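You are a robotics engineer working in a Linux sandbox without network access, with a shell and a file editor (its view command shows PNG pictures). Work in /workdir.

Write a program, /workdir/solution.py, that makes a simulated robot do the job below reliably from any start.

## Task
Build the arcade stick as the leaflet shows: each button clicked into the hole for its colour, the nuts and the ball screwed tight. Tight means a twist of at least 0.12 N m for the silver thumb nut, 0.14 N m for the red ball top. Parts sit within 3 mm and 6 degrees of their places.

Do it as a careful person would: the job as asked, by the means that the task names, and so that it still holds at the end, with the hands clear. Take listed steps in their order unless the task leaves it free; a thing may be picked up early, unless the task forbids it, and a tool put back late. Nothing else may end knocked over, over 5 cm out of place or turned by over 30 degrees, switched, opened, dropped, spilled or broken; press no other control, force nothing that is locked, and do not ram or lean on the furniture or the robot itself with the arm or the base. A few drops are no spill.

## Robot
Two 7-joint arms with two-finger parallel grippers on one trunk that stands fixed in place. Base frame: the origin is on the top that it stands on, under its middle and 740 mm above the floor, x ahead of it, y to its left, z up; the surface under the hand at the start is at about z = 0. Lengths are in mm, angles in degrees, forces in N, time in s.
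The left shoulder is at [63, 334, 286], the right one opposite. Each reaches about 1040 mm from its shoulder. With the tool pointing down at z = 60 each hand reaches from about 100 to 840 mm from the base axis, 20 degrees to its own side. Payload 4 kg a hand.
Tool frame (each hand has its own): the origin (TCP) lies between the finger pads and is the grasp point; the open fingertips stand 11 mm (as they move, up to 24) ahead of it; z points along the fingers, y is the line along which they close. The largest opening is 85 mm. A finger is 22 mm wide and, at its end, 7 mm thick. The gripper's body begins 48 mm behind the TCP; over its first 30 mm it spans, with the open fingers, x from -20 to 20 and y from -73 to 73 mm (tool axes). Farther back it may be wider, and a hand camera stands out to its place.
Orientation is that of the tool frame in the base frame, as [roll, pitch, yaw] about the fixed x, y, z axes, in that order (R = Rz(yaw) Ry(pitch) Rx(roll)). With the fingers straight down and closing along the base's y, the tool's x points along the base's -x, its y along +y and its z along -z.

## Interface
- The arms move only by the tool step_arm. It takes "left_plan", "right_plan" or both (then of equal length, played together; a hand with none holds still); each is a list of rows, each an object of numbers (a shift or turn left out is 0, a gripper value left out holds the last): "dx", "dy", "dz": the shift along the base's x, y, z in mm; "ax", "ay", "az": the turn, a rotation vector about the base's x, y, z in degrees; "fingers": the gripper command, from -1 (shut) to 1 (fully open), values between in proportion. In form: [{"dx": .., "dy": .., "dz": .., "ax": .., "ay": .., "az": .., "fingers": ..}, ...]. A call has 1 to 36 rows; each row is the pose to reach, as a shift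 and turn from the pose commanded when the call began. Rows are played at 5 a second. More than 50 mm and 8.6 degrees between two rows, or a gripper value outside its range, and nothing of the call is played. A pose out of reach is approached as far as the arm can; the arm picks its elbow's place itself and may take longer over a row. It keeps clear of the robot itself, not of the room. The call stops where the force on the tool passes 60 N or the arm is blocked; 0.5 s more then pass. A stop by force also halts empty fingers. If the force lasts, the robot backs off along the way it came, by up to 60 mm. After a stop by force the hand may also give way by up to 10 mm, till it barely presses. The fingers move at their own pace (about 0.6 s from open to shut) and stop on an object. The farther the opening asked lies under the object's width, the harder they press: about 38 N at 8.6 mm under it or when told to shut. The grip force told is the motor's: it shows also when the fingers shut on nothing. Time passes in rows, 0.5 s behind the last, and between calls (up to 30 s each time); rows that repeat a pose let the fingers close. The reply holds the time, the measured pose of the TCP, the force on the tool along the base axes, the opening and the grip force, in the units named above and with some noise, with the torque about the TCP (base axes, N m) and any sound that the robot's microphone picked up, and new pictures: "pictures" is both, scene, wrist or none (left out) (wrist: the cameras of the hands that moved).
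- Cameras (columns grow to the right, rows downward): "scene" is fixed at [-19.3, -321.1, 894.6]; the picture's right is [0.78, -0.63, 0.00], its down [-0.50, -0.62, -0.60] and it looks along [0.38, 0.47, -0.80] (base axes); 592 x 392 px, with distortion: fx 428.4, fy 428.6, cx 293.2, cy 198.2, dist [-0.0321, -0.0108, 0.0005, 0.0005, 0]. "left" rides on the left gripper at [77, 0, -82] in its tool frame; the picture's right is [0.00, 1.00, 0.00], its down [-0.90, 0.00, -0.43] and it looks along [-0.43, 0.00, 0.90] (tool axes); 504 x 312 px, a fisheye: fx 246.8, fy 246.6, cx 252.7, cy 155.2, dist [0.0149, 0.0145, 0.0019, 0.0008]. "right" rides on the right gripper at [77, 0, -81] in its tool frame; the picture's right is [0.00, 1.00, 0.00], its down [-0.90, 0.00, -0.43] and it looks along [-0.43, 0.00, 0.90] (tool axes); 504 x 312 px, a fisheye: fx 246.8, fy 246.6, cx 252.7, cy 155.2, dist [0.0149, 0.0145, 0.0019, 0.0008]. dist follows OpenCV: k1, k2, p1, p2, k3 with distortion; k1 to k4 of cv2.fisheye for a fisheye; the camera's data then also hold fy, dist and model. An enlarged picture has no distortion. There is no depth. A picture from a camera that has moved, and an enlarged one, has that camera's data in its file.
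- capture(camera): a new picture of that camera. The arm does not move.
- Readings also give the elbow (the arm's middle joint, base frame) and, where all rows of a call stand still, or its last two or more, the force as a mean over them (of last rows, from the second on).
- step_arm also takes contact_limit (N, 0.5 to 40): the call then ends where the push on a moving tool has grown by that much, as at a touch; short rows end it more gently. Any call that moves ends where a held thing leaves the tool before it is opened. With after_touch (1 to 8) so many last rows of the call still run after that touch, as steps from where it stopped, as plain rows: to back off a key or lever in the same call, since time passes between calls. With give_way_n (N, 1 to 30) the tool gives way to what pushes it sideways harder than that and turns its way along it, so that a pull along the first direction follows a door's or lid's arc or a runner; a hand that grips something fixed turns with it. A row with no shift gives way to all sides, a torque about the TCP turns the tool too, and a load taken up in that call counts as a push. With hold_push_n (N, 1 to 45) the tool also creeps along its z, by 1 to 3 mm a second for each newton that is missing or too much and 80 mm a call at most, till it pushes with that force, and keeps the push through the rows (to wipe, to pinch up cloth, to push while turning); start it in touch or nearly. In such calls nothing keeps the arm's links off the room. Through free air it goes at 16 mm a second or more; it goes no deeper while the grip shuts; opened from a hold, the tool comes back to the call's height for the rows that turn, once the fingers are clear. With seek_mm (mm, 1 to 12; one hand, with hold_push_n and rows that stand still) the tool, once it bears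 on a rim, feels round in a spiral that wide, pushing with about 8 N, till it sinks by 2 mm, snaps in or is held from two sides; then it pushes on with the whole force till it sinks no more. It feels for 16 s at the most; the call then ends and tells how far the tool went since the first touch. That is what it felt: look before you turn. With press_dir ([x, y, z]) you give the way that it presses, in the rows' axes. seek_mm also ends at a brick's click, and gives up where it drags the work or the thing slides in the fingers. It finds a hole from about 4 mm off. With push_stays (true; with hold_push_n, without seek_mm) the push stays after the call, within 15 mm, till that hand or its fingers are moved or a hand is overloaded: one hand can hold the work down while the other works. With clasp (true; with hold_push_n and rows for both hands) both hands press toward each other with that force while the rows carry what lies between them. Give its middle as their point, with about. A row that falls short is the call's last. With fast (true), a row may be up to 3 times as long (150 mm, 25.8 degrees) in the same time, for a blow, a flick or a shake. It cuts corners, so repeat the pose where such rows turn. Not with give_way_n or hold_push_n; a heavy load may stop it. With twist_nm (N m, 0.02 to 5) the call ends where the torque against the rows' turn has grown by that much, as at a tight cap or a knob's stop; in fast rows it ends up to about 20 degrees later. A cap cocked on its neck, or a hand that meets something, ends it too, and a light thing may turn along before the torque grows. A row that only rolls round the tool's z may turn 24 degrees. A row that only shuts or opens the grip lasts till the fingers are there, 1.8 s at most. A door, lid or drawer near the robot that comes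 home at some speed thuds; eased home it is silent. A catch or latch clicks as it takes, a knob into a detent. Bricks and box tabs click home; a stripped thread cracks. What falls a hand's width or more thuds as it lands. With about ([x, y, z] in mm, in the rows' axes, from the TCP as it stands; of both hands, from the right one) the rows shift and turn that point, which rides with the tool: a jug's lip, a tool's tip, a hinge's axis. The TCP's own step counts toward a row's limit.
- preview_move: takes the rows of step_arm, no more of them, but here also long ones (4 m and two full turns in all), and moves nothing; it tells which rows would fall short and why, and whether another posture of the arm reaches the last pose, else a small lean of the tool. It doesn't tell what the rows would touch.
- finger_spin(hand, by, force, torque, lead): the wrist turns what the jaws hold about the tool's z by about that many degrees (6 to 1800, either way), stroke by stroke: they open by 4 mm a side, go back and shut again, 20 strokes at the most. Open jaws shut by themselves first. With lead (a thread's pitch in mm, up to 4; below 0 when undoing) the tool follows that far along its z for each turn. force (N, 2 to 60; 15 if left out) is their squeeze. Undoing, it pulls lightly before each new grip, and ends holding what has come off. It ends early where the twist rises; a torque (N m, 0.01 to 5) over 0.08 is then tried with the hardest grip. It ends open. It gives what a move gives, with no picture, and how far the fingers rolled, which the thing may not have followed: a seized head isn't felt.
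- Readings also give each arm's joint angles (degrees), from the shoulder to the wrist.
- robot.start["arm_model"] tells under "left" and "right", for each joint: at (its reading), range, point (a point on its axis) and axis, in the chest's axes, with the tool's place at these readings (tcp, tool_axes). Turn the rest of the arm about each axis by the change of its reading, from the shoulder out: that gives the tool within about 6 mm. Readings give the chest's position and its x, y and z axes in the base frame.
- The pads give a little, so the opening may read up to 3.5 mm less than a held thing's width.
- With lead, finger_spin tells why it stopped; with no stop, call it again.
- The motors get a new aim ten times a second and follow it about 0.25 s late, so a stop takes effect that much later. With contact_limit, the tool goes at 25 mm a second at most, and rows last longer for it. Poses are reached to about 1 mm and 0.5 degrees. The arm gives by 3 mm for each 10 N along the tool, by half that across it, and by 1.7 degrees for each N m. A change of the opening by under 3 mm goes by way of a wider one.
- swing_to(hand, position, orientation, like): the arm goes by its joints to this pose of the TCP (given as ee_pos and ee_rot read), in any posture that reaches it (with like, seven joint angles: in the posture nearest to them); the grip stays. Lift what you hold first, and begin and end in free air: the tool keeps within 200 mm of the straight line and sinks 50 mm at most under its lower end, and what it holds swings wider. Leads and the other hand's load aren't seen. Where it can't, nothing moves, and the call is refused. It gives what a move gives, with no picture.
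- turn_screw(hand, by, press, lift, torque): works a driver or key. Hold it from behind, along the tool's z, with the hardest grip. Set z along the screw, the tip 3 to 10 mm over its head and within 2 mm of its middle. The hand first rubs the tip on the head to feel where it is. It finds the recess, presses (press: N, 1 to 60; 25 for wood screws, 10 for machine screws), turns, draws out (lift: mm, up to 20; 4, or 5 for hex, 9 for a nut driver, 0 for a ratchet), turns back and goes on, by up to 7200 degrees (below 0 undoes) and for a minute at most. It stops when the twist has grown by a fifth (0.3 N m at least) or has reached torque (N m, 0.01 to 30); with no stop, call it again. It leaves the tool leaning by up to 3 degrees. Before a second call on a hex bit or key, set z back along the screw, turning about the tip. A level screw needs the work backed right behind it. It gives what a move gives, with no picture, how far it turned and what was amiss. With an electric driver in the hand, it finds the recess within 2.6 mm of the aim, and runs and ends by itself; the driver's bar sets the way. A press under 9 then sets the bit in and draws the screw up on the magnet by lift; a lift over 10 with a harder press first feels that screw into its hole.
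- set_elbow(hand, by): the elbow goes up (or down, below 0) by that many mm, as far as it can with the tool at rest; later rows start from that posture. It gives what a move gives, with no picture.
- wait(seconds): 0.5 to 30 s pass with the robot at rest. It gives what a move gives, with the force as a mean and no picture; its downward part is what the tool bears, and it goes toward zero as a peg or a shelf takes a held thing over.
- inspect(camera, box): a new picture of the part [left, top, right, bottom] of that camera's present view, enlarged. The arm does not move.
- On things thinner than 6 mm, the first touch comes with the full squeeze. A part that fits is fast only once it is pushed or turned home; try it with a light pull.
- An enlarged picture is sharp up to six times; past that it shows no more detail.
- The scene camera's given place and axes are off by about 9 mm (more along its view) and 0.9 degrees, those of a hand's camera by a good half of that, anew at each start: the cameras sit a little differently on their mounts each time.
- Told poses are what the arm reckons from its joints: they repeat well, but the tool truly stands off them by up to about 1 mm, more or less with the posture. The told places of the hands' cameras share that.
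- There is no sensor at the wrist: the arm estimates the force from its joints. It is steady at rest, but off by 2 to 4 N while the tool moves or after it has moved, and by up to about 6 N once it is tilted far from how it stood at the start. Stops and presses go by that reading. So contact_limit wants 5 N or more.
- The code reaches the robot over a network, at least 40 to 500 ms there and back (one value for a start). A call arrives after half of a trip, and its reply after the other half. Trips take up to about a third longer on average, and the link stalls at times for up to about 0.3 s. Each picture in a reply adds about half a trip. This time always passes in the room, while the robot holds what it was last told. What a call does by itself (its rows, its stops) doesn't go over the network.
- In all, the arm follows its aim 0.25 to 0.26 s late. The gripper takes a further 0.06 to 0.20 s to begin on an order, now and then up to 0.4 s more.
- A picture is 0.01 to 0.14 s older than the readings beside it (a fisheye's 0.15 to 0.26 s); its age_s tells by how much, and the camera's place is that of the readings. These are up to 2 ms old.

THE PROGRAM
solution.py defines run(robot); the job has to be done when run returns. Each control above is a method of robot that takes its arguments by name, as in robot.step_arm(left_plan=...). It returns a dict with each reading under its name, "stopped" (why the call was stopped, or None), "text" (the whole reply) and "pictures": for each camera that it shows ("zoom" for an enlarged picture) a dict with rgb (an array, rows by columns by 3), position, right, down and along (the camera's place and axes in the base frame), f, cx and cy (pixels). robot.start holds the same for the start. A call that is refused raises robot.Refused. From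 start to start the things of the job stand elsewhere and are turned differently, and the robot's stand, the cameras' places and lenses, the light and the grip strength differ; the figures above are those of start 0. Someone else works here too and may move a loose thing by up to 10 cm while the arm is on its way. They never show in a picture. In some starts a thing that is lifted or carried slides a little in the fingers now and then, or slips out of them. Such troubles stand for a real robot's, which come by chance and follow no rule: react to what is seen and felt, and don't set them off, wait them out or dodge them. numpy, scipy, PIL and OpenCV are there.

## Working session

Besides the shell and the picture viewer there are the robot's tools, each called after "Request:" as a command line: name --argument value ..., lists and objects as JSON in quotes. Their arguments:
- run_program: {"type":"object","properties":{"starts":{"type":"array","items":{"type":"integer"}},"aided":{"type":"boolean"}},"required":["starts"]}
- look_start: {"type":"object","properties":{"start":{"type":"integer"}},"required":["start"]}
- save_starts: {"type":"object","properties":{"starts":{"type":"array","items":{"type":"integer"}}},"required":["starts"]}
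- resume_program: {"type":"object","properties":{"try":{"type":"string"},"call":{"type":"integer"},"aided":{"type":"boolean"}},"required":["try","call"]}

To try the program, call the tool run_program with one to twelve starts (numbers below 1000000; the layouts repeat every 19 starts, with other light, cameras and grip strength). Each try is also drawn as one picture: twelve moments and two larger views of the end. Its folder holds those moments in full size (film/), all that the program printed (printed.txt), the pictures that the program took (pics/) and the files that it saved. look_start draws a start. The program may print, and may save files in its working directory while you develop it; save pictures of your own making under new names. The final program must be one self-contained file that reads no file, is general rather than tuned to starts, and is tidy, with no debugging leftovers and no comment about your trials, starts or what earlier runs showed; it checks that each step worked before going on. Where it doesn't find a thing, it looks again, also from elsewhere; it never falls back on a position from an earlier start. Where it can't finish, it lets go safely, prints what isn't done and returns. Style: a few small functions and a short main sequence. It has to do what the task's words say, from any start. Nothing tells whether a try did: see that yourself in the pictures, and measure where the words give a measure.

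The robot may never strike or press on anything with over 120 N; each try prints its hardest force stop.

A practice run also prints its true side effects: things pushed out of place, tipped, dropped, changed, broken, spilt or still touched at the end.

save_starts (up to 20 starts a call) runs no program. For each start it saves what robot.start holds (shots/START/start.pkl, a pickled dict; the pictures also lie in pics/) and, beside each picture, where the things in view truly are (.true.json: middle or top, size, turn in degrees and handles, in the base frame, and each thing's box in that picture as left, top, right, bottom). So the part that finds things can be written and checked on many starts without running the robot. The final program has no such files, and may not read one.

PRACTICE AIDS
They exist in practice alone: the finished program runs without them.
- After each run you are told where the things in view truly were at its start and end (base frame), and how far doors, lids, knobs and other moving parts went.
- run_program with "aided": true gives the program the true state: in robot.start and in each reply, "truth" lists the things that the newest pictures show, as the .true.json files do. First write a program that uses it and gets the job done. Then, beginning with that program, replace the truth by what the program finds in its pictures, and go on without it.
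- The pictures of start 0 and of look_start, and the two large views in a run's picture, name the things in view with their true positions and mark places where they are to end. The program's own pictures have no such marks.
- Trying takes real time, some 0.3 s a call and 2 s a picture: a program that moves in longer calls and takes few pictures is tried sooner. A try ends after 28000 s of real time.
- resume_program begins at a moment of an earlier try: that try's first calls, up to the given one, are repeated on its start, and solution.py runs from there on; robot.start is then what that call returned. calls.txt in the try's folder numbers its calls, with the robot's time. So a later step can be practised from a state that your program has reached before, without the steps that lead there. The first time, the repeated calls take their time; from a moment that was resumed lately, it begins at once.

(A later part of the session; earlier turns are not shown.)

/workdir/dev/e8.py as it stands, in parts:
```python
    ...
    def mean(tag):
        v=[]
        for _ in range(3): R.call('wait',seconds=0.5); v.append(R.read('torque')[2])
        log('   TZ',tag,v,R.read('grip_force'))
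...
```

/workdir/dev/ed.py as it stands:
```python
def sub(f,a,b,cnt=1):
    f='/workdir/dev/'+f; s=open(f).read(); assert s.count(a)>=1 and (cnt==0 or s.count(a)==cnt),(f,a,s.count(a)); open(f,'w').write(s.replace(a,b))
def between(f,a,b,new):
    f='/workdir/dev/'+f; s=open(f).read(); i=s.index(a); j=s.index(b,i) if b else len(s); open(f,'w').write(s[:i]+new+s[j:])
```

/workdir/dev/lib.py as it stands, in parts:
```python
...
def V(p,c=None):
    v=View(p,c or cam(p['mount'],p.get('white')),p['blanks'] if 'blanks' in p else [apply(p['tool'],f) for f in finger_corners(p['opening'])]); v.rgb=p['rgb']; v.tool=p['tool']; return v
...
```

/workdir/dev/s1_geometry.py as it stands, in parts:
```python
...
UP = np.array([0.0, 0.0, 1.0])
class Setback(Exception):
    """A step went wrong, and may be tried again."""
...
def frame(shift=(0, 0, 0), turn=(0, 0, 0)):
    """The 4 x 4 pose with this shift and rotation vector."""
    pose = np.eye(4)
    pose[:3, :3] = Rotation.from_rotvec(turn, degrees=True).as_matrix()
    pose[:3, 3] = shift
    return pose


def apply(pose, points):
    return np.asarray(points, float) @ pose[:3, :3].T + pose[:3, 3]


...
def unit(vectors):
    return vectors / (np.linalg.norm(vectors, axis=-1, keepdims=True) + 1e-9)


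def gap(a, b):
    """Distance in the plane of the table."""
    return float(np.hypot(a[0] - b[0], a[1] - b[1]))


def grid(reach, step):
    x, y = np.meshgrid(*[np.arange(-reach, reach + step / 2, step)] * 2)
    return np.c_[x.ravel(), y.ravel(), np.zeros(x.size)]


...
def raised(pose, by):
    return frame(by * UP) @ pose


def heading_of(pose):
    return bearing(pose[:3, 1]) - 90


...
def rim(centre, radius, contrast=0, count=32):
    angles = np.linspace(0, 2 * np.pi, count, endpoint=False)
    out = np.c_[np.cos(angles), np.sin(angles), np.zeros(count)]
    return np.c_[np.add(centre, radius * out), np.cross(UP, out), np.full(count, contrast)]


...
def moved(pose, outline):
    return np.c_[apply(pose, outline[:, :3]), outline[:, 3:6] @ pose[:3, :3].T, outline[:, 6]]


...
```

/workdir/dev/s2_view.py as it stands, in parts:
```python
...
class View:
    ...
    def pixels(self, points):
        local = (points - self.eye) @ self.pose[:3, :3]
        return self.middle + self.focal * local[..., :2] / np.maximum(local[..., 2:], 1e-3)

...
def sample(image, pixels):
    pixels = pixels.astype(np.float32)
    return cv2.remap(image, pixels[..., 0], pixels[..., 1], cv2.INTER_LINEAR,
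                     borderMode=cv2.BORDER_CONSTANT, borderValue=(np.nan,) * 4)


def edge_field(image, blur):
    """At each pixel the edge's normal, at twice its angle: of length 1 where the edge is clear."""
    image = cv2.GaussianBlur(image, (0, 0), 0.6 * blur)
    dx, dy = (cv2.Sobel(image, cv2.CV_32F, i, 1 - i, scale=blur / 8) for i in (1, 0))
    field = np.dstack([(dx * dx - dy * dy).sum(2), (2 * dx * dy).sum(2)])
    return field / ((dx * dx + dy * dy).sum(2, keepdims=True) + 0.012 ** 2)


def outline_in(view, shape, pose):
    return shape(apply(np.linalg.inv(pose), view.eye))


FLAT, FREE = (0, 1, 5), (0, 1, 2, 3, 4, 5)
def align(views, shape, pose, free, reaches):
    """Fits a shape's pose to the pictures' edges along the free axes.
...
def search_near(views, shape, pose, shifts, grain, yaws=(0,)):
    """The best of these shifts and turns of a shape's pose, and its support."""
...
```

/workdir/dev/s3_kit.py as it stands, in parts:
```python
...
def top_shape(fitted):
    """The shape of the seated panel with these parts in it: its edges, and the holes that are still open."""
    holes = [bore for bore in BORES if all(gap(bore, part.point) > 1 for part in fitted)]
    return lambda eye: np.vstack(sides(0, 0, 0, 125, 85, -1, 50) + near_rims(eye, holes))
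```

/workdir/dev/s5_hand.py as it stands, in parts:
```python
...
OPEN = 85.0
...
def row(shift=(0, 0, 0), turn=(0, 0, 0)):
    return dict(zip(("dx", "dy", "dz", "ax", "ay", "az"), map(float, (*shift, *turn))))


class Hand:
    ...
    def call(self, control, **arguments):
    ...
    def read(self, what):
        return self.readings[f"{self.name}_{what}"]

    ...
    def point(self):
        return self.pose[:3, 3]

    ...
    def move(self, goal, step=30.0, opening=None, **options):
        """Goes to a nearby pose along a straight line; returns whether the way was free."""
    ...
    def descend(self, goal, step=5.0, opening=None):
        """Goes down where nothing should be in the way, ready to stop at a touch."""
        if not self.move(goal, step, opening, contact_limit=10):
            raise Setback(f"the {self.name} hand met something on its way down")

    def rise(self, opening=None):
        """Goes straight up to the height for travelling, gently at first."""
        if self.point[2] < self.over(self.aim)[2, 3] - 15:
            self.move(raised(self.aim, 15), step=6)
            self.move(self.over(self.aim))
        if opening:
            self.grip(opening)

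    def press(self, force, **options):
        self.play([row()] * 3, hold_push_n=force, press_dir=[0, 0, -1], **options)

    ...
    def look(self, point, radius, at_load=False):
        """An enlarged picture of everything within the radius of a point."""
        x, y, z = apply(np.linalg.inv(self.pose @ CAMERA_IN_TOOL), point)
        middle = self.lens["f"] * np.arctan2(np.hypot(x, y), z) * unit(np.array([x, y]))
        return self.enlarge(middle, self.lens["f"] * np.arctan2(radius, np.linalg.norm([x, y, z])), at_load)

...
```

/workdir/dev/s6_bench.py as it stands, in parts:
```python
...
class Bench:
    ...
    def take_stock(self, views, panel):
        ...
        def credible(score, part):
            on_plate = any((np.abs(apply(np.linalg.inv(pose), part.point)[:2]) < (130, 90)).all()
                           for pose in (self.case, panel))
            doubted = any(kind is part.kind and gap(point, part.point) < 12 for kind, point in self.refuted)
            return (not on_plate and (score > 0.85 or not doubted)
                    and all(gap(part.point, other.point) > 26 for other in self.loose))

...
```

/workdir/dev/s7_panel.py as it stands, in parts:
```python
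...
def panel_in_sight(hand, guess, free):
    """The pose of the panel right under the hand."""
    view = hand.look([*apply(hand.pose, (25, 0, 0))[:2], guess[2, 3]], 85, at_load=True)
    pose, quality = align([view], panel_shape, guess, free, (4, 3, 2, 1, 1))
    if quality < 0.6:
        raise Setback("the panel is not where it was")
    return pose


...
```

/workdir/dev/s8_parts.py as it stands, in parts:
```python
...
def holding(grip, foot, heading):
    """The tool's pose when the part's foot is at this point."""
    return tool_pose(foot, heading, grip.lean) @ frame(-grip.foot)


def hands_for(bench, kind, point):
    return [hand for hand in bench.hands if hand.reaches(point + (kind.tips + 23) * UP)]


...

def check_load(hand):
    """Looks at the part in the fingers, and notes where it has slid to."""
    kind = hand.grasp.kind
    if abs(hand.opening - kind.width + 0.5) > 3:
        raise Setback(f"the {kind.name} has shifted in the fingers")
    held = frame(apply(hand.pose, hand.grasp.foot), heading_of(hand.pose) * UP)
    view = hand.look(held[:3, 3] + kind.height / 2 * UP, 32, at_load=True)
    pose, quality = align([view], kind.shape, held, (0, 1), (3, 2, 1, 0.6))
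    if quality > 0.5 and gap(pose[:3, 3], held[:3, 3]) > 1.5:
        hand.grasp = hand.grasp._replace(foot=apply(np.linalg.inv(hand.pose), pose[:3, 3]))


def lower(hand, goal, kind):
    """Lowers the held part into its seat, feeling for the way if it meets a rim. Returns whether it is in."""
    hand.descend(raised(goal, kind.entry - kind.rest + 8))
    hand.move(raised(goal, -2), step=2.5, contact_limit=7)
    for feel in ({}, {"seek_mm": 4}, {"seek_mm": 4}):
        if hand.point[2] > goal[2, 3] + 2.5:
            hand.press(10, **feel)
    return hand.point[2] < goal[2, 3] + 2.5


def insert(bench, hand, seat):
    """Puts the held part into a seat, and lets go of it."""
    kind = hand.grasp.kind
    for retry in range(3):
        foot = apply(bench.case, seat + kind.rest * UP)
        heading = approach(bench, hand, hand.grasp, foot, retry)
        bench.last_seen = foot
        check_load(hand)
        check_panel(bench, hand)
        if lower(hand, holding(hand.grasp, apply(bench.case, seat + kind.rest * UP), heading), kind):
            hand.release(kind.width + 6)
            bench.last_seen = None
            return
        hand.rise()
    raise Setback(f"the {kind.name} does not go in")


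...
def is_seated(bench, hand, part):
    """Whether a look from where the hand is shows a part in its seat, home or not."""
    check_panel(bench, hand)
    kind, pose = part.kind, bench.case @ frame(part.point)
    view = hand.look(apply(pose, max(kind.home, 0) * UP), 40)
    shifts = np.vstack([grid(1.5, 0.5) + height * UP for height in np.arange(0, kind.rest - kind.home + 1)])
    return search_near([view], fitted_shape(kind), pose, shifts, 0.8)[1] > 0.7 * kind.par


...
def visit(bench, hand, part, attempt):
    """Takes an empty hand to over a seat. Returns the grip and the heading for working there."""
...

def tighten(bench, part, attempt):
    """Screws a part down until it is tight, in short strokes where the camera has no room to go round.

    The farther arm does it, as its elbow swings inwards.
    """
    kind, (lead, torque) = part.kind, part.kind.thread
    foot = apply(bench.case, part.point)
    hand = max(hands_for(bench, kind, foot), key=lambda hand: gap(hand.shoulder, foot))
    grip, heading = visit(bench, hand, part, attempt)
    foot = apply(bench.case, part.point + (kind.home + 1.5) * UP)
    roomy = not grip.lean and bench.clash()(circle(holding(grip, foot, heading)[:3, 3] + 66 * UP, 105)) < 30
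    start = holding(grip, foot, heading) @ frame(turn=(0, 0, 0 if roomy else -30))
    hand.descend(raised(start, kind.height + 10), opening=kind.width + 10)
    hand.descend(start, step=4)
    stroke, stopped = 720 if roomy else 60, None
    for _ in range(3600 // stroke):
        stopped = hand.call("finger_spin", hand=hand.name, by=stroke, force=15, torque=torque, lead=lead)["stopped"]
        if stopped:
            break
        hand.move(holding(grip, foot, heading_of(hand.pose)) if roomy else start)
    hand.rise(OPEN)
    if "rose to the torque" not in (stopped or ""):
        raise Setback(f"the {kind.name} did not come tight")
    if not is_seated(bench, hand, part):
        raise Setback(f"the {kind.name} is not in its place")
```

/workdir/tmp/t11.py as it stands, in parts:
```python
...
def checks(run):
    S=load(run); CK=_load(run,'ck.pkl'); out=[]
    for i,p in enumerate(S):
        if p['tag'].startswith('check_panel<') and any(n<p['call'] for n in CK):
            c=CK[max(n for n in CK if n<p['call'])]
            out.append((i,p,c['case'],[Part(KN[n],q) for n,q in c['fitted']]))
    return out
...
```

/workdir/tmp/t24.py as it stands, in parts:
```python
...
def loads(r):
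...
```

```bash
cd /workdir; cat dev/s9_main.py dev/debug.py dev/lib.py dev/mk.sh dev/lg.sh dev/ed.py; ls; ls tmp | head -80; df -h . | tail -1
```

```text
# ---------------------------------------------------------------- the job

def free_hands(bench):
    """Lifts the hand at work clear, and stands what it still holds on the table."""
    for hand in bench.hands:
        if not hand.parked:
            hand.rise()
            if len(hand.load) and hand.grasp:
                put_down(bench, hand, [hand])
            hand.release(OPEN)


def persist(bench, step, *arguments, attempts=5):
    """Carries out a step, starting it afresh after each setback."""
    for attempt in range(attempts):
        try:
            if attempt:
                free_hands(bench)
            return step(bench, *arguments, attempt)
        except Setback as setback:
            print(f"Trying again: {setback}")
            reason = str(setback)
    raise Unfinished(reason)


def build(bench):
    for hand in sorted(bench.hands, key=lambda hand: abs(hand.point[1])):
        bench.stand_ready(hand)
    persist(bench, mount_panel, attempts=4)
    bench.done.append("panel")
    for kind in KINDS:
        for seat in sorted(bench.seats(kind), key=lambda seat: len(hands_for(bench, kind, apply(bench.case, seat)))):
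            persist(bench, fit, Part(kind, seat))
        for part in bench.fitted:
            if part.kind is kind and kind.thread:
                persist(bench, tighten, part, attempts=3)
        bench.done.append(kind.name)


def run(robot):
    bench = Bench(robot)
    try:
        build(bench)
        print("The arcade stick is built.")
    except (Unfinished, Setback) as trouble:
        left = [name for name in ["panel"] + [kind.name for kind in KINDS] if name not in bench.done]
        print(f"Stopped: {trouble}. Not done: {', '.join(left)}.")
    try:
        free_hands(bench)
        for hand in bench.hands:
            if not hand.parked:
                bench.stand_ready(hand)
    except Setback as trouble:
        print(f"The hands could not be taken clear: {trouble}.")


# ---- development only
import pickle as _pk, time as _tm, traceback as _tb, sys as _sys
np.set_printoptions(suppress=True, linewidth=200, precision=2)
_SHOTS = []
_LOG = open('log.txt', 'w')
def log(*a): print(*a, file=_LOG, flush=True)
def xy(p): return np.round(np.r_[p[:3, 3], turn_of(p)], 2)
_SKIP = ('call', 'play', '<listcomp>', '<genexpr>', '<lambda>', 'enlarge', 'run', '_run', '<module>', '_run_code', '_run_module_as_main', 'f', 'w', 'look', 'move', 'persist', 'build')
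def _chain(n=3):
    fr = _sys._getframe(1); chain = []
    while fr and len(chain) < n:
        if fr.f_code.co_name not in _SKIP and fr.f_code.co_name[0] != '_' and fr.f_code.co_filename == _chain.__code__.co_filename: chain.append(fr.f_code.co_name)
        fr = fr.f_back
    return '<'.join(chain)
class _Spy:
    def __init__(s, robot):
        if 'left' not in robot.start.get('pictures', {}) or 'right' not in robot.start['pictures']:
            robot.start['pictures'] = {h: robot.capture(camera=h)['pictures'][h] for h in SIDE}
        s.r = robot; s.start = robot.start; s.Refused = robot.Refused; s.n = 0; s.hands = {}; s.truth = None; s.lasth = 'left'
    def __getattr__(s, name):
        def f(**kw):
            try: r = getattr(s.r, name)(**kw)
            except s.Refused as e: s.n += 1; log('#%d REFUSED' % s.n, _chain(), kw, e); raise
            s.n += 1; tag = _chain()
            if r.get('truth'): s.truth = r['truth']
            if name == 'inspect':
                p = dict(r['pictures']['zoom']); p['tag'] = tag; p['hand'] = kw['camera']; p['call'] = s.n
                h = s.hands[kw['camera']]
                p['mount'] = h.camera.mount.copy(); p['white'] = h.camera.white; p['tool'] = h.pose; p['opening'] = h.opening; p['truth'] = r.get('truth')
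                p['jpg'] = cv2.imencode('.png', p.pop('rgb'))[1]
                _SHOTS.append(p); log('#%d shot %d' % (s.n, len(_SHOTS) - 1), tag)
            elif name == 'preview_move':
                if 'every row is in reach' not in r['text']: log('#%d PREVIEW' % s.n, r['text'][:400].replace('\n', ' | '))
            elif 'time' in r:
                h = kw.get('hand') or ('left' if 'left_plan' in kw else 'right' if 'right_plan' in kw else s.lasth); s.lasth = h
                std = ('time', 'stopped', 'text', 'pictures', 'truth', 'chest position', 'chest axes')
                extra = {k: v for k, v in r.items() if k not in std and not k.startswith(('left_', 'right_', 'stopped in')) and 'joints allow' not in k and not k.startswith('hardest press')}
                j = r[h + '_joint angles']
                log('#%d' % s.n, tag, h[0], 't', r['time'], r[h + '_ee_pos'], r[h + '_ee_rot'], 'F', r[h + '_force'], 'w', r[h + '_gripper_width'], r[h + '_grip_force'], 'e', np.round(r[h + '_elbow']).astype(int).tolist(), 'j3', round(j[2]), 'j7', round(j[6]), ('STOP ' + r['stopped'][:130]) if r['stopped'] else '', extra or '')
            return r
        return f
_hand_init = Hand.__init__
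def _hi(self, robot, name, readings):
    _hand_init(self, robot, name, readings); robot.hands[name] = self
Hand.__init__ = _hi
_view_init = View.__init__
def _vi(self, picture, camera, blanks):
    _view_init(self, picture, camera, blanks); _SHOTS[-1]['blanks'] = blanks
View.__init__ = _vi
def _wrap(name, show):
    g = globals()[name]
    def w(*a, **k):
        r = g(*a, **k); t = show(r, *a, **k)
        if t: log('   ', name, _chain(2), t)
        return r
    globals()[name] = w
_wrap('align', lambda r, views, shape, pose, free, *a, **k: _chain(1) not in ('fit_mount', 'pinpoint') and '%s q%.2f d%s' % (xy(r[0]), r[1], xy(np.linalg.inv(pose) @ r[0])[list(free)]))
_wrap('search_near', lambda r, *a, **k: _chain(1) not in ('fit_mount', 'pinpoint') and '%s s%.2f' % (xy(r[0])[[0, 1, 2, 5]], r[1]))
_wrap('search_plate', lambda r, *a, **k: r[1] > 0.6 and '%s s%.2f' % (xy(r[0])[[0, 1, 2, 5]], r[1]))
_wrap('fit_mount', lambda r, views, *a: '%s q%.2f mount %s' % (xy(r[0]), r[1], xy(views[0].camera.mount)))
_wrap('lies_on', lambda r, p, c: '%s %s' % (r, xy(np.linalg.inv(c) @ p)))
_wrap('lower', lambda r, hand, goal, kind: '%s %s off %s' % (kind.name, r, hand.point - goal[:3, 3]))
_wrap('colour_of', lambda r, views, kind, p, pale: len(views) == 1 and r != kind.colour and 'COLOUR %s' % r)
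_ts = Bench.take_stock
def _take_stock(self, views, panel):
    _ts(self, views, panel); log('    STOCK', len(self.loose), ' '.join('%s(%d,%d,%d)' % (p.kind.name[:3], *p.point) for p in self.loose)); np.save('relief.npy', self.relief.astype(np.int16))
Bench.take_stock = _take_stock
_sb = Setback.__init__
def _si(self, *a): _sb(self, *a); log('!! SETBACK', _chain(), *a)
Setback.__init__ = _si
_pick = pick
def pick(bench, hand, part, bound, attempt):
    log('== PICK', part.kind.name, part.point, hand.name, attempt); return _pick(bench, hand, part, bound, attempt)
_wrap('pinpoint', lambda r, views, kind, *a: '%s %s s%.2f' % (kind.name, r[0], r[1]))
_wrap('choose_grip', lambda r, *a: r.lean and 'LEAN')
_wrap('click', lambda r, bench, hand, part: 'z %.1f' % (hand.point[2] - bench.case[2, 3] - 10 - tip_reach(0)))
_CK = {}
_persist = persist
def persist(bench, step, *a, **k):
    if bench.relief is not None:
        n = bench.hands[0].robot.n
        _CK[n] = dict(cams=[(h.camera.mount, h.camera.white, h.parked) for h in bench.hands], case=bench.case, done=list(bench.done), relief=cv2.imencode('.png', bench.relief.astype(np.uint16))[1].tobytes(),
                      loose=[(p.kind.name, p.point) for p in bench.loose], fitted=[(p.kind.name, p.point) for p in bench.fitted])
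        log('== STEP', n, step.__name__, a and (a[0].kind.name, a[0].point[:2]))
    return _persist(bench, step, *a, **k)
_build = build
def build(bench):
    global _BENCH
    _BENCH = bench; _build(bench)
_run = run
def run(robot):
    t0 = _tm.time()
    try: _run(_Spy(robot))
    except Exception:
        log(_tb.format_exc()); print(_tb.format_exc()[-600:])
    _pk.dump(_SHOTS, open('shots.pkl', 'wb')); _pk.dump(_CK, open('ck.pkl', 'wb')); log('real', _tm.time() - t0, 'cpu', _tm.process_time())
import glob, pickle, sys
for f in sorted(glob.glob('/workdir/dev/s[0-9]_*.py')): exec(compile(open(f).read(), f, 'exec'))
np.set_printoptions(suppress=True,linewidth=200,precision=2)
def load(n,f='shots.pkl'): return pickle.load(open(sorted(glob.glob('/workdir/runs/%s*'%n))[0]+'/'+f,'rb'))
def draw(view,shape,pose,im=None,col=(0,255,255)):
    im=np.ascontiguousarray(view.rgb[:,:,::-1]) if im is None else im
    for u,v in view.pixels(moved(pose,outline_in(view,shape,pose))[:,:3]):
        if 0<=u<im.shape[1] and 0<=v<im.shape[0]: im[int(round(min(v,im.shape[0]-1))),int(round(min(u,im.shape[1]-1)))]=col
    return im
def mont(ims,cols,sz=504,out='/workdir/tmp/a.png'):
    ims=[cv2.resize(x,(sz,int(sz*x.shape[0]/x.shape[1])),interpolation=cv2.INTER_AREA) for x in ims]
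    while len(ims)%cols: ims.append(np.zeros_like(ims[0]))
    cv2.imwrite(out,np.vstack([np.hstack(ims[k:k+cols]) for k in range(0,len(ims),cols)]))
def xy(p): return np.r_[p[:3,3],turn_of(p)]
_load=load
def load(n):
    S=_load(n)
    for p in S:
        if 'jpg' in p: p['rgb']=cv2.imdecode(p.pop('jpg'),1)
    return S
def cam(m=None,w=None): return SimpleNamespace(mount=np.eye(4) if m is None else m,white=np.ones(3,np.float32) if w is None else w)
def V(p,c=None):
    v=View(p,c or cam(p['mount'],p.get('white')),p['blanks'] if 'blanks' in p else [apply(p['tool'],f) for f in finger_corners(p['opening'])]); v.rgb=p['rgb']; v.tool=p['tool']; return v
import json,time
def truth(k):
    T=[]
    for f in glob.glob(f'/workdir/shots/{k%19}/pics/*.true.json'):
        for t in json.load(open(f))['things']:
            if not any(t['name']==u['name'] and t['centre']==u['centre'] for u in T): T.append(t)
    return T
#!/bin/bash
cd /workdir; cat dev/s[0-9]_*.py dev/debug.py "$@" > solution.py; python3 -m py_compile solution.py
#!/bin/bash
# usage: lg.sh run from to [grep pattern]   (call numbers)
f=$(ls -d /workdir/runs/$1* | head -1)/log.txt
awk -v a=$2 -v b=$3 '/^#[0-9]+/{n=substr($1,2)+0} n>=a&&n<=b' $f | sed -E "s/, /,/g; s/; the commanded pose[^{]*//; s/<fit_one//; s/<mount_panel//; s/<pick<pick/<pick/; s/ +/ /g; s/ e \[[^]]*\] j3 [-0-9]+//; s/STOP stopped( in row [0-9]+)? \([a-z ]+\):/STOP/; s/the force on the tool changed by as much as was asked/touch/; s/ 0\. 0\. / /g" | grep -E "${4:-.}" | cut -c1-${W:-200}
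def sub(f,a,b,cnt=1):
    f='/workdir/dev/'+f; s=open(f).read(); assert s.count(a)>=1 and (cnt==0 or s.count(a)==cnt),(f,a,s.count(a)); open(f,'w').write(s.replace(a,b))
def between(f,a,b,new):
    f='/workdir/dev/'+f; s=open(f).read(); i=s.index(a); j=s.index(b,i) if b else len(s); open(f,'w').write(s[:i]+new+s[j:])
__pycache__
dev
dev_bak1
dev_bak2
dev_bak3
pics
runs
shots
solution.py
start0
tmp
012.png
013.png
a.png
b.png
cal.py
cands.pkl
g.py
low.py
o1
o2
prep.pkl
prep.py
sheet.py
sheet0.png
sheet1.png
sheet2.png
sheet3.png
spin.py
sv.py
t1.py
t10.py
t11.py
t12.py
t13.py
t14.py
t15.py
t16.py
t17.py
t18.py
t19.py
t2.py
t20.py
t21.py
t22.py
t23.py
t24.py
t25.py
t26.py
t27.py
t3.py
t4.py
t5.py
t6.py
t7.py
t8.py
t9.py
/dev/vda        252G  4.2G   77G   6% /
```

```bash
cd /workdir; cat tmp/spin.py; python3 tmp/spin.py 022 2>&1 | head -70; cat tmp/t27.py; cat tmp/t24.py; cat tmp/t11.py; cat tmp/t20.py; ls runs | tail -14
```

```text
import re,sys,glob
for r in sys.argv[1:]:
    L=open(glob.glob('/workdir/runs/%s*'%r)[0]+'/log.txt').read().split('\n'); print('--',r); cur=None
    def flush():
        if cur: print('  ',cur['h'],'n',len(cur['s']),'sum',round(sum(cur['s'])),'last',cur['s'][-3:],cur.get('p0'),cur.get('p1'),cur.get('e'),'|',cur.get('stop','')[:90], cur.get('sb',''))
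    for l in L:
        if l.startswith('== STEP') or '!! SETBACK' in l:
            if cur and '!!' in l: cur['sb']='!!'+l[-25:]
            flush(); cur=None
        m=re.match(r"#(\d+) tighten.*? ([lr]) t (\S+) (\[.*?\]) (\[.*?\]).*roll\w*[^:]*': ([-0-9.]+)",l)
        if m:
            cur=cur or dict(h='#'+m[1]+' '+m[2]+' lean%d'%abs(eval(m[5])[1]),s=[],p0=m[4]); cur['s'].append(float(m[6])); cur['p1']=m[4]
            s=re.search(r'STOP (.*?)\{',l); cur['stop']=s[1] if s else ''
    flush()
-- 022
   #180 r lean0 n 4 sum 2182 last [720.0, 720.0, 22.0] [242.5, 354.3, 77.5] [243.5, 355.2, 79.6] None | the twist at the wrist rose to the torque asked for  
   #200 l lean0 n 2 sum 942 last [720.0, 222.0] [384.2, 359.0, 77.6] [386.0, 360.1, 79.5] None | the arm was blocked (upper arm on something outside); the commanded pose is now the measur !!mb nut did not come tight
   #214 l lean1 n 1 sum 272 last [272.0] [395.1, 356.4, 78.0] [395.1, 356.4, 78.0] None | the arm was blocked (upper arm on something outside); the commanded pose is now the measur !!mb nut did not come tight
__name__='x'; exec(open('/workdir/tmp/t11.py').read())
for run in sys.argv[1:]:
    R=[]
    for i,p,case,fitted in checks(run)[::3]:
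        v=V(p); sh=top_shape(fitted); row=[]
        for d in ((0,0,0),(9,0,0),(30,0,0),(-40,0,0),(0,10,0),(0,-40,0)):
            pose,q=align([v],sh,case@frame(d),FLAT,(3,2,1,1)); s=search_near([v],sh,pose,grid(0,1),2)[1]
            row.append(s if (d==(0,0,0) or gap(pose[:3,3],case[:3,3])>3) else 0)
        R.append(row)
    R=np.array(R); print(run,'true',np.sort(R[:,0])[:4],'false',np.sort(R[:,1:].max(1))[::-1][:5])
exec(open('/workdir/dev/lib.py').read())
import re
KN={k.name:k for k in KINDS}
def loads(r):
    S=load(r); L=open(glob.glob('/workdir/runs/%s*'%r)[0]+'/log.txt').read().split('\n'); out=[]
    for l in L:
        m=re.match(r'== PICK (.*?) \[',l)
        if m: kind=KN[m[1]]
        m=re.match(r'#\d+ shot (\d+) check_load',l)
        if m: i=int(m[1])
        m=re.search(r'align check_load\S* \[(.*?)\] q(\S+) d\[(.*?)\]',l)
        if m:
            a=np.array(m[1].split(),float); d=np.array(m[3].split(),float); pose=frame(a[:3],a[3:]); out.append((kind,S[i],pose,pose@frame((-d[0],-d[1],0))))
    return out
if __name__=='__main__':
    ims=[]
    for r,idx in (('022_start69',(0,1)),('022_start61',(0,11,19)),('022_start74',(3,)),('022_start71',(14,)),('022_start73',(8,))):
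        A=loads(r)
        for i in idx:
            kind,p,pose,held=A[i]; v=V(p); im=draw(v,kind.shape,pose); im=draw(v,kind.shape,held,im,(255,0,255)); ims.append(cv2.dilate(im,np.ones((2,2)))[60:-60,60:-60])
    mont(ims,4,330)
exec(open('/workdir/dev/lib.py').read())
KN={k.name:k for k in KINDS}
def checks(run):
    S=load(run); CK=_load(run,'ck.pkl'); out=[]
    for i,p in enumerate(S):
        if p['tag'].startswith('check_panel<') and any(n<p['call'] for n in CK):
            c=CK[max(n for n in CK if n<p['call'])]
            out.append((i,p,c['case'],[Part(KN[n],q) for n,q in c['fitted']]))
    return out
if __name__=='__main__':
    ims=[]
    for run,idx in (('021_start41',(9,10,11)),('021_start39',(11,13,14))):
        C=checks(run)
        for j in idx:
            i,p,case,fitted=C[j]; v=V(p); sh=top_shape(fitted); pose,q=align([v],sh,case,FLAT,(3,2,1,1)); print(i,len(fitted),q,xy(np.linalg.inv(case)@pose))
            im=np.ascontiguousarray(v.rgb[:,:,::-1]); o=moved(pose,outline_in(v,sh,pose)); f,n,cl,seen=v.edges(o,1); u=v.pixels(o[:,:3]); e=np.abs(((u-f)*n).sum(1))
            for a,c,s,d in zip(u,cl,seen,e):
                if s: cv2.circle(im,(int(a[0]),int(a[1])),1,(0,255,0) if c and d<1.2 else (255,0,255),-1)
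            ims.append(im)
    mont(ims,3,500)
__name__='x'; exec(open('/workdir/tmp/t15.py').read())
for r in sys.argv[1:]:
    vs,case,rails,T=survey_data(r)
    TT=[(tn(t['name']),np.array(t['centre'])) for t in T if tn(t['name'])]
    found=[(sc,p) for sc,p in sightings(vs,KINDS) if not on(case,p.point) and not on(rails,p.point)]
    got=share_out(found,[k for k in KINDS for _ in k.seats]); S={id(p):sc for sc,p in found}
    print(r,len(got),'min %.2f'%min(S[id(p)] for p in got),'missed',[(n,np.round(c)) for n,c in TT if not any(p.kind.name==n and gap(p.point,c)<8 for p in got)],
      'other',[(p.kind.name[:3],*np.round(p.point[:2]).astype(int).tolist()) for p in got if not any(p.kind.name==n and gap(p.point,c)<8 for n,c in TT)],
      'ghost',[(round(float(sc),2),p.kind.name[:3]) for sc,p in found if all(gap(p.point,g.point)>22 for g in got)])
021_start51
021_start53
022_start57
022_start61
022_start62
022_start66
022_start67
022_start68
022_start69
022_start71
022_start72
022_start73
022_start74
022_start75
```

```bash
cd /workdir; cat > tmp/t28.py <<'E'
__name__='x'; exec(open('/workdir/tmp/t11.py').read())
def sup(v,o,grain):
    d=np.linalg.norm(o[:,:3].mean(0)-v.eye); blur=max(1,round(grain*v.focal/d))
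    f=edge_field(v.image,blur); st=v.pixels(o[None,:,:3]); x,y=np.moveaxis(unit(v.pixels(o[None,:,:3]+o[None,:,3:6])-st),2,0)
    fit=(sample(f,st)*np.dstack([y*y-x*x,-2*x*y])).sum(2)[0]
    return np.nanmean(fit), np.isfinite(fit).mean()
for run in sys.argv[1:]:
    R=[];Q=[];N=[]
    for i,p,case,fitted in checks(run)[::3]:
        v=V(p); sh=top_shape(fitted); row=[];qr=[]
        for d in ((0,0,0),(9,0,0),(30,0,0),(-40,0,0),(0,10,0),(0,-40,0)):
            pose,q=align([v],sh,case@frame(d),FLAT,(3,2,1,1)); s,n=sup(v,moved(pose,outline_in(v,sh,pose)),2)
            ok=(d==(0,0,0) or gap(pose[:3,3],case[:3,3])>3)
            row.append(s*ok); qr.append(q*ok)
            if d==(0,0,0): N.append(n)
        R.append(row);Q.append(qr)
    R=np.array(R);Q=np.array(Q); print(run,'S true',np.sort(R[:,0])[:3],'false',np.sort(R[:,1:].max(1))[::-1][:3],'Q true',np.sort(Q[:,0])[:3],'false',np.sort(Q[:,1:].max(1))[::-1][:3],'seen',np.sort(N)[:3])
E
time python3 tmp/t28.py 022_start57 022_start61 022_start66 022_start67 022_start68 022_start71 022_start73 022_start75
```

```text
022_start57 S true [0.94 0.97 0.97] false [0.6  0.58 0.57] Q true [0.93 0.95 0.96] false [0.57 0.55 0.53] seen [0.48 0.55 0.64]
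022_start61 S true [0.88 0.89 0.9 ] false [0.88 0.75 0.73] Q true [0.57 0.73 0.73] false [0.78 0.73 0.6 ] seen [0.44 0.45 0.47]
022_start66 S true [0.79 0.85 0.87] false [0.95 0.73 0.73] Q true [0.77 0.82 0.83] false [0.84 0.76 0.63] seen [0.32 0.42 0.46]
022_start67 S true [0.82 0.89 0.9 ] false [0.71 0.7  0.67] Q true [0.81 0.85 0.87] false [0.7  0.65 0.61] seen [0.44 0.5  0.51]
022_start68 S true [0.77 0.85 0.91] false [0.84 0.79 0.75] Q true [0.75 0.77 0.79] false [0.75 0.74 0.59] seen [0.45 0.49 0.5 ]
022_start71 S true [0.84 0.88 0.9 ] false [0.92 0.75 0.62] Q true [0.81 0.85 0.91] false [0.85 0.63 0.62] seen [0.42 0.48 0.48]
022_start73 S true [0.76 0.84 0.91] false [0.72 0.71 0.7 ] Q true [0.73 0.81 0.82] false [0.74 0.68 0.67] seen [0.29 0.36 0.38]
022_start75 S true [0.77 0.85 0.88] false [0.82 0.71 0.7 ] Q true [0.74 0.75 0.8 ] false [0.68 0.64 0.58] seen [0.38 0.38 0.43]
real	0m35.461s
user	0m35.210s
sys	0m0.266s
```

```bash
cd /workdir; for r in runs/022_start*; do grep -h "align check_panel" $r/log.txt | python3 -c "
import sys,re,numpy as np
D=[];Q=[]
for l in sys.stdin:
    m=re.search(r' q(\S+) d\[(.*?)\]',l); Q.append(float(m[1])); D.append(np.array(m[2].split(),float))
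D=np.array(D);Q=np.array(Q)
if len(D): print('$r',len(D),'q',np.sort(Q)[:3],'dx',np.sort(abs(D[:,0]))[::-1][:4],'dy',np.sort(abs(D[:,1]))[::-1][:3],'yaw',np.sort(abs(D[:,2]))[::-1][:3])
"; done; python3 tmp/spin.py 022_start61 022_start68 022_start72 | cut -c1-170; tail -3 runs/022_start61/log.txt; cat runs/022_start61/printed.txt
```

```text
runs/022_start57 21 q [0.92 0.93 0.93] dx [1.37 1.32 1.02 0.81] dy [0.79 0.78 0.56] yaw [0.15 0.14 0.07]
runs/022_start61 59 q [0.54 0.57 0.6 ] dx [2.86 1.18 0.97 0.96] dy [1.9  1.85 1.65] yaw [0.37 0.36 0.28]
runs/022_start62 15 q [0.09 0.89 0.91] dx [1.88 0.83 0.79 0.78] dy [5.78 5.01 1.22] yaw [3.06 2.11 0.52]
runs/022_start66 49 q [0.68 0.71 0.72] dx [1.64 1.56 1.19 1.18] dy [0.66 0.58 0.57] yaw [0.27 0.25 0.19]
runs/022_start67 49 q [0.79 0.81 0.83] dx [1.38 0.78 0.72 0.67] dy [1.86 1.47 1.33] yaw [0.5  0.46 0.45]
runs/022_start68 49 q [0.75 0.76 0.78] dx [1.07 0.99 0.91 0.86] dy [0.61 0.6  0.59] yaw [0.28 0.24 0.21]
runs/022_start69 13 q [0.75 0.76 0.78] dx [0.88 0.72 0.58 0.44] dy [1.97 0.73 0.34] yaw [1.02 0.57 0.48]
runs/022_start71 50 q [0.77 0.77 0.8 ] dx [2.09 1.94 1.8  1.78] dy [1.55 1.43 1.38] yaw [0.54 0.53 0.45]
runs/022_start72 56 q [0.06 0.45 0.68] dx [7.88 1.62 1.55 1.14] dy [6.03 1.46 1.42] yaw [1.62 1.47 1.13]
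runs/022_start73 49 q [0.73 0.73 0.81] dx [1.73 1.14 0.95 0.68] dy [1.16 0.95 0.89] yaw [0.4  0.35 0.23]
runs/022_start74 27 q [0.72 0.74 0.74] dx [2.6  1.15 1.08 1.01] dy [1.97 1.93 1.86] yaw [1.54 0.22 0.22]
runs/022_start75 52 q [0.75 0.75 0.78] dx [0.9  0.88 0.81 0.7 ] dy [1.14 0.97 0.79] yaw [0.22 0.22 0.2 ]
-- 022_start61
   #178 r lean0 n 4 sum 2192 last [720.0, 720.0, 32.0] [250.7, 254.2, 78.3] [250.4, 254.5, 80.0] None | the twist at the wrist rose to the torque asked for  
   #195 r lean0 n 4 sum 2326 last [720.0, 720.0, 166.0] [392.4, 255.1, 78.7] [392.2, 255.1, 78.8] None | the twist at the wrist rose to the torque asked for  !! case is n
   #216 r lean0 n 2 sum 561 last [435.0, 126.0] [392.8, 254.7, 79.0] [392.9, 254.9, 79.2] None | the twist at the wrist rose to the torque asked for  
   #229 r lean0 n 37 sum 2177 last [60.0, 60.0, 17.0] [251.2, 33.0, 78.9] [249.8, 32.2, 79.3] None | the twist at the wrist rose to the torque asked for  
   #313 r lean0 n 4 sum 2202 last [720.0, 720.0, 42.0] [392.1, 31.6, 78.1] [391.3, 31.9, 79.5] None | the twist at the wrist rose to the torque asked for  !! case is not 
   #334 r lean0 n 1 sum 601 last [601.0] [391.0, 31.3, 80.5] [391.0, 31.3, 80.5] None | the twist at the wrist rose to the torque asked for  
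   #773 r lean0 n 3 sum 2122 last [720.0, 720.0, 682.0] [313.8, 223.3, 112.2] [313.8, 223.4, 113.3] None | the twist at the wrist rose to the torque asked for  
-- 022_start68
   #189 r lean0 n 4 sum 2171 last [720.0, 720.0, 11.0] [250.8, 253.6, 78.0] [250.9, 251.9, 79.6] None | the twist at the wrist rose to the torque asked for  
   #206 r lean0 n 4 sum 2182 last [720.0, 720.0, 22.0] [392.9, 253.7, 77.9] [392.9, 252.9, 79.3] None | the twist at the wrist rose to the torque asked for  
   #223 r lean0 n 37 sum 2202 last [60.0, 60.0, 42.0] [250.7, 32.7, 79.0] [251.3, 31.6, 79.8] None | the twist at the wrist rose to the torque asked for  
   #306 r lean0 n 4 sum 2172 last [720.0, 720.0, 12.0] [392.9, 31.8, 77.6] [393.6, 30.5, 78.3] None | the twist at the wrist rose to the torque asked for  
   #716 r lean0 n 4 sum 2162 last [720.0, 720.0, 2.0] [314.7, 222.1, 113.6] [314.8, 222.9, 114.5] None | the twist at the wrist rose to the torque asked for  
-- 022_start72
   #197 r lean0 n 4 sum 2192 last [720.0, 720.0, 32.0] [250.9, 355.2, 77.3] [251.6, 356.7, 78.8] None | the twist at the wrist rose to the torque asked for  
   #217 l lean1 n 1 sum 271 last [271.0] [395.8, 358.1, 79.2] [395.8, 358.1, 79.2] None | the arm was blocked (upper arm on something outside); the commanded pose is now 
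   #235 l lean10 n 32 sum 1902 last [60.0, 60.0, 42.0] [411.7, 375.3, 80.5] [412.7, 375.1, 81.4] None | the twist at the wrist rose to the torque asked for  
   #312 r lean0 n 5 sum 3012 last [720.0, 437.0, 415.0] [267.1, 160.7, 78.8] [266.3, 160.4, 78.2] None |  !!mb nut did not come tight
   #331 r lean0 n 1 sum 21 last [21.0] [266.0, 160.4, 79.1] [266.0, 160.4, 79.1] None | the twist at the wrist rose to the torque asked for  
   #342 r lean0 n 4 sum 2197 last [720.0, 720.0, 37.0] [408.6, 157.4, 79.0] [409.1, 157.0, 79.6] None | the twist at the wrist rose to the torque asked for  
   #758 l lean0 n 1 sum 142 last [142.0] [334.9, 350.3, 113.6] [334.9, 350.3, 113.6] None | the arm was blocked (upper arm on something outside); the commanded pose is no
   #778 l lean10 n 33 sum 1922 last [60.0, 60.0, 2.0] [333.5, 380.7, 114.7] [335.4, 379.7, 115.0] None | the twist at the wrist rose to the torque asked for  
#783 grip<release<free_hands r t 2417.9 [314.0, 223.7, 170.2] [179.7, 0.4, -25.4] F [-0.9, -0.5, 2.1] w 85.3 0.2 e [179, -43, 570] j3 8 j7 -87  
#784 swing<stand_ready r t 2421.1 [360.0, -200.4, 380.2] [-179.9, 0.1, -67.0] F [-0.5, 0.1, 1.1] w 85.3 0.1 e [73, -330, 706] j3 3 j7 -90  
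real 4633.152801513672 cpu 118.695319011
Trying again: the case is not where it was
Trying again: the case is not where it was
Trying again: the case is not where it was
The arcade stick is built.
```

```bash
cd /workdir; cp -r dev dev_bak4; cat > tmp/e1.py <<'E'
exec(open('/workdir/dev/ed.py').read())
between('s8_parts.py','def tighten(',None,'''def tighten(bench, part, attempt):
    """Screws a part down until it is tight. Short strokes with the farther arm keep camera and elbow clear."""
    kind, (lead, torque) = part.kind, part.kind.thread
    foot = apply(bench.case, part.point)
    hand = max(hands_for(bench, kind, foot), key=lambda hand: gap(hand.shoulder, foot))
    grip, heading = visit(bench, hand, part, attempt)
    start = holding(grip, apply(bench.case, part.point + (kind.home + 1.5) * UP), heading) @ frame(turn=-30 * UP)
    hand.descend(raised(start, kind.height + 10), opening=kind.width + 10)
    hand.descend(start, step=4)
    for _ in range(50):
        stopped = hand.call("finger_spin", hand=hand.name, by=60, force=25, torque=torque, lead=lead)["stopped"]
        if stopped:
            break
        hand.move(start)
    hand.rise(OPEN)
    if "rose to the torque" not in (stopped or ""):
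        raise Setback(f"the {kind.name} did not come tight")
    if not is_seated(bench, hand, part):
        raise Setback(f"the {kind.name} is not in its place")
''')
between('s8_parts.py','def check_load(','def insert(','''def check_load(hand):
    """Looks whether the part still sits in the fingers where it was gripped."""
    kind = hand.grasp.kind
    held = frame(apply(hand.pose, hand.grasp.foot), heading_of(hand.pose) * UP)
    view = hand.look(held[:3, 3] + kind.height / 2 * UP, 32, at_load=True)
    slides = np.array([hand.pose[:3, :2] @ (x, y) for x in np.arange(-12, 12.1, 0.5) for y in np.arange(-3, 3.1, 0.5)])
    pose, support = search_near([view], kind.shape, held, slides, 0.8)
    slid = abs((pose - held)[:3, 3] @ hand.pose[:3, 0]) > 3.5 and support > 0.6 * kind.par
    if slid or abs(hand.opening - kind.width + 0.5) > 3:
        raise Setback(f"the {kind.name} has shifted in the fingers")


def lower(hand, goal, kind):
    """Lowers the held part into its seat, feeling for the way if it meets a rim. Returns whether it is in."""
    hand.descend(raised(goal, kind.entry - kind.rest + 8))
    hand.move(raised(goal, -2), step=2.5, contact_limit=7)
    for feel in ({}, {"seek_mm": 4}):
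        if hand.point[2] > goal[2, 3] + 2.5:
            hand.press(10, **feel)
    return hand.point[2] < goal[2, 3] + 2.5 and gap(hand.point, goal[:3, 3]) < 7


''')
sub('s8_parts.py','for retry in range(3):','for retry in range(4):')
sub('s8_parts.py','grid(1.5, 0.5) + height','grid(2.5, 0.5) + height')
sub('s9_main.py','attempts=5','attempts=8')
sub('s7_panel.py','''    if quality < 0.6:
        views = bench''','''    if quality < 0.5:
        views = bench''')
sub('s6_bench.py','score > 0.85 or','score > 0.93 or')
E
python3 tmp/e1.py
cat > tmp/t29.py <<'E'
__name__='x'; exec(open('/workdir/tmp/t24.py').read())
R={}
for r in sys.argv[1:]:
    for kind,p,pose,held in loads(r):
        v=V(p); T=p['tool']
        slides = np.array([T[:3, :2] @ (x, y) for x in np.arange(-12, 12.1, 0.5) for y in np.arange(-3, 3.1, 0.5)])
        q,s=search_near([v],kind.shape,held,slides,0.8); d=(q-held)[:3,3]@T[:3,:2]
        R.setdefault(kind.name.split()[-1] if 'black' not in kind.name else 'black',[]).append((*d,s/kind.par))
for k,a in R.items():
    a=np.array(a); print(k,len(a),'x',np.sort(a[:,0])[[0,1,-2,-1]],'y',np.sort(a[:,1])[[0,-1]],'s',np.sort(a[:,2])[[0,1,len(a)//2]])
E
time python3 tmp/t29.py 022_start57 022_start61 022_start66 022_start67 022_start68 022_start69 022_start71 022_start72 022_start73 022_start74 022_start75
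```

```text
nut 42 x [-12.   -4.5  10.5  12. ] y [-3.  3.] s [0.2  0.21 0.29]
black 36 x [-1.5 -1.   3.   3.5] y [-1.5  3. ] s [0.58 0.61 0.82]
button 66 x [-1.  -1.   2.   2.5] y [-1.  3.] s [0.65 0.65 0.75]
sleeve 8 x [-12.  -12.    9.5   9.5] y [-3.  3.] s [0.   0.   0.19]
disc 8 x [-0.5 -0.   1.5  2. ] y [-1.5  1.5] s [0.8  0.84 0.88]
top 8 x [-3.  -2.   0.5  0.5] y [-3.  3.] s [0.2  0.47 0.57]
real	0m15.124s
user	0m14.917s
sys	0m0.325s
```

```bash
cd /workdir; cat > tmp/t30.py <<'E'
__name__='x'; exec(open('/workdir/tmp/t24.py').read())
for r in sys.argv[1:]:
    out=[]
    for kind,p,pose,held in loads(r):
        T=p['tool']; c=held[:3,3]+kind.height/2*UP
        th=p['truth']['things'] if isinstance(p['truth'],dict) else p['truth']
        if not th: continue
        t=min(th,key=lambda t:np.linalg.norm(np.array(t['centre'])-c)); d=(np.array(t['centre'])-c)
        if np.linalg.norm(d)<30: out.append('%s%s%s'%(kind.name[:3],np.round(d@T[:3,:3],1).tolist(),' T%d'%t['tilt'] if t.get('tilt',0)>2 else ''))
    print(r,' '.join(out).replace(', ',','))
print(t)
E
python3 tmp/t30.py 022_start57 022_start61 022_start66 022_start67 022_start68 022_start69 022_start71 022_start72 022_start73 022_start74 022_start75
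```

```text
022_start57 thu[-0.4,0.3,0.0] thu[-0.7,0.1,0.1] thu[-0.9,0.4,-0.1] thu[-0.6,0.9,-0.2] T180
022_start61 thu[-1.2,0.2,0.6] thu[-1.4,-0.5,-0.1] thu[-1.3,0.5,0.9] thu[-0.8,0.1,-0.3] red[-1.7,0.0,-0.2] red[-2.6,0.1,1.2] red[-0.9,0.2,0.2] yel[-0.9,0.4,0.7] yel[-2.5,-0.1,0.8] gre[-0.2,-0.6,-0.2] gre[-0.9,-0.4,-0.2] blu[-0.4,-0.3,0.3] blu[-0.7,-0.0,0.5] sle[-1.8,0.0,-0.1] dus[-0.3,0.1,0.5]
022_start66 thu[-1.0,0.2,-0.2] thu[-0.6,0.4,-1.0] thu[-0.2,0.2,0.6] thu[-0.5,1.1,0.1] red[-0.1,0.2,-0.2] red[0.1,0.3,-0.4] yel[-0.8,-0.1,0.9] yel[0.6,0.3,1.4] gre[-0.2,0.0,0.3] gre[-1.0,0.2,1.4] blu[-0.5,0.3,0.4] blu[0.2,0.1,0.9] sle[1.8,-0.8,-0.3] dus[1.1,-0.1,0.2]
022_start67 thu[1.1,0.5,-0.5] thu[1.5,-0.2,0.8] thu[0.9,0.6,-0.6] thu[0.3,0.8,0.1] red[0.1,0.2,-0.3] red[0.1,0.5,-0.4] yel[-1.2,0.6,-0.3] yel[0.5,-0.7,-0.4] gre[0.6,0.2,0.3] gre[-1.1,-0.1,0.2] blu[0.3,0.6,1.0] blu[0.3,0.4,0.5] sle[1.3,0.5,-0.5] dus[1.2,-0.4,0.5]
022_start68 thu[-0.9,-0.0,-0.6] thu[-1.5,-0.6,-0.1] thu[-0.4,0.5,-0.3] thu[-0.1,0.9,-0.2] red[-0.7,-0.1,0.0] red[-1.1,-0.0,1.5] yel[-0.0,-0.3,0.3] yel[-1.6,0.2,0.5] gre[-0.5,-0.1,-0.1] gre[-0.7,1.1,0.7] blu[-0.9,0.4,-0.2] blu[-0.7,0.2,1.2] sle[-1.2,-0.5,-0.2] dus[0.2,-0.2,-0.4]
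022_start69 thu[-1.3,-0.1,1.3] thu[-0.6,0.1,-0.2]
022_start71 thu[2.6,-0.9,-0.3] thu[1.5,-0.8,0.3] thu[-0.6,0.4,0.5] thu[-0.0,-1.4,-0.7] red[-1.9,-0.8,0.2] red[-0.4,1.1,0.4] yel[-1.8,-0.0,0.8] yel[-2.0,0.7,0.2] gre[-2.1,-1.0,0.6] gre[0.4,-0.7,-0.5] blu[2.7,-0.5,-0.0] blu[-1.4,1.0,0.8] sle[-0.7,-1.1,0.2] dus[0.7,-0.2,1.2] T3
022_start72 thu[0.8,-0.9,0.2] thu[1.0,0.4,-0.2] thu[0.8,-0.7,-0.9] thu[1.0,0.2,-1.1] red[-0.8,-0.6,0.2] red[-0.7,0.7,0.9] yel[-1.7,0.1,0.8] yel[-0.4,-0.1,0.0] gre[-1.9,0.2,0.7] gre[-0.7,0.1,0.3] blu[-1.3,-0.3,0.6] blu[-0.2,0.6,0.4] sle[0.7,0.6,-0.7] dus[0.7,0.8,-1.1]
022_start73 thu[0.6,-0.7,0.6] thu[-1.3,-0.9,0.7] thu[-0.7,0.1,-0.2] thu[1.5,0.4,-0.3] red[0.4,0.9,1.5] red[0.1,-0.0,0.2] yel[-0.5,0.4,1.1] yel[0.6,0.6,0.2] gre[-1.0,0.4,0.0] gre[0.5,0.4,-0.7] blu[-0.0,1.5,-0.3] blu[-0.3,-0.0,0.3] sle[-1.5,-0.6,-1.2] dus[-0.6,-0.3,-1.4]
022_start74 thu[-1.3,-0.3,0.1] thu[-1.0,-0.3,0.1] thu[-0.8,0.0,0.7] thu[-0.8,0.1,1.0] red[-2.3,-0.8,0.1]
022_start75 thu[0.1,0.5,-0.7] thu[-1.3,0.6,-0.6] thu[-1.3,-0.7,-0.2] thu[1.2,-0.2,-0.1] red[0.9,-0.0,-0.1] red[0.3,-0.3,0.3] yel[0.6,-0.1,0.1] yel[0.3,-0.0,0.2] gre[0.7,-0.7,0.4] gre[-1.4,-0.6,0.7] blu[-0.6,-0.1,-0.1] blu[-0.1,-0.3,1.3] sle[0.7,0.1,0.9] dus[1.0,0.2,-0.8]
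{'name': 'lever sleeve', 'centre': [265.0, 272.0, 61.0], 'size': [14.0, 14.0, 42.0], 'yaw': -67.0, 'tilt': 0, 'foot_top_z': [40.0, 82.0]}
```

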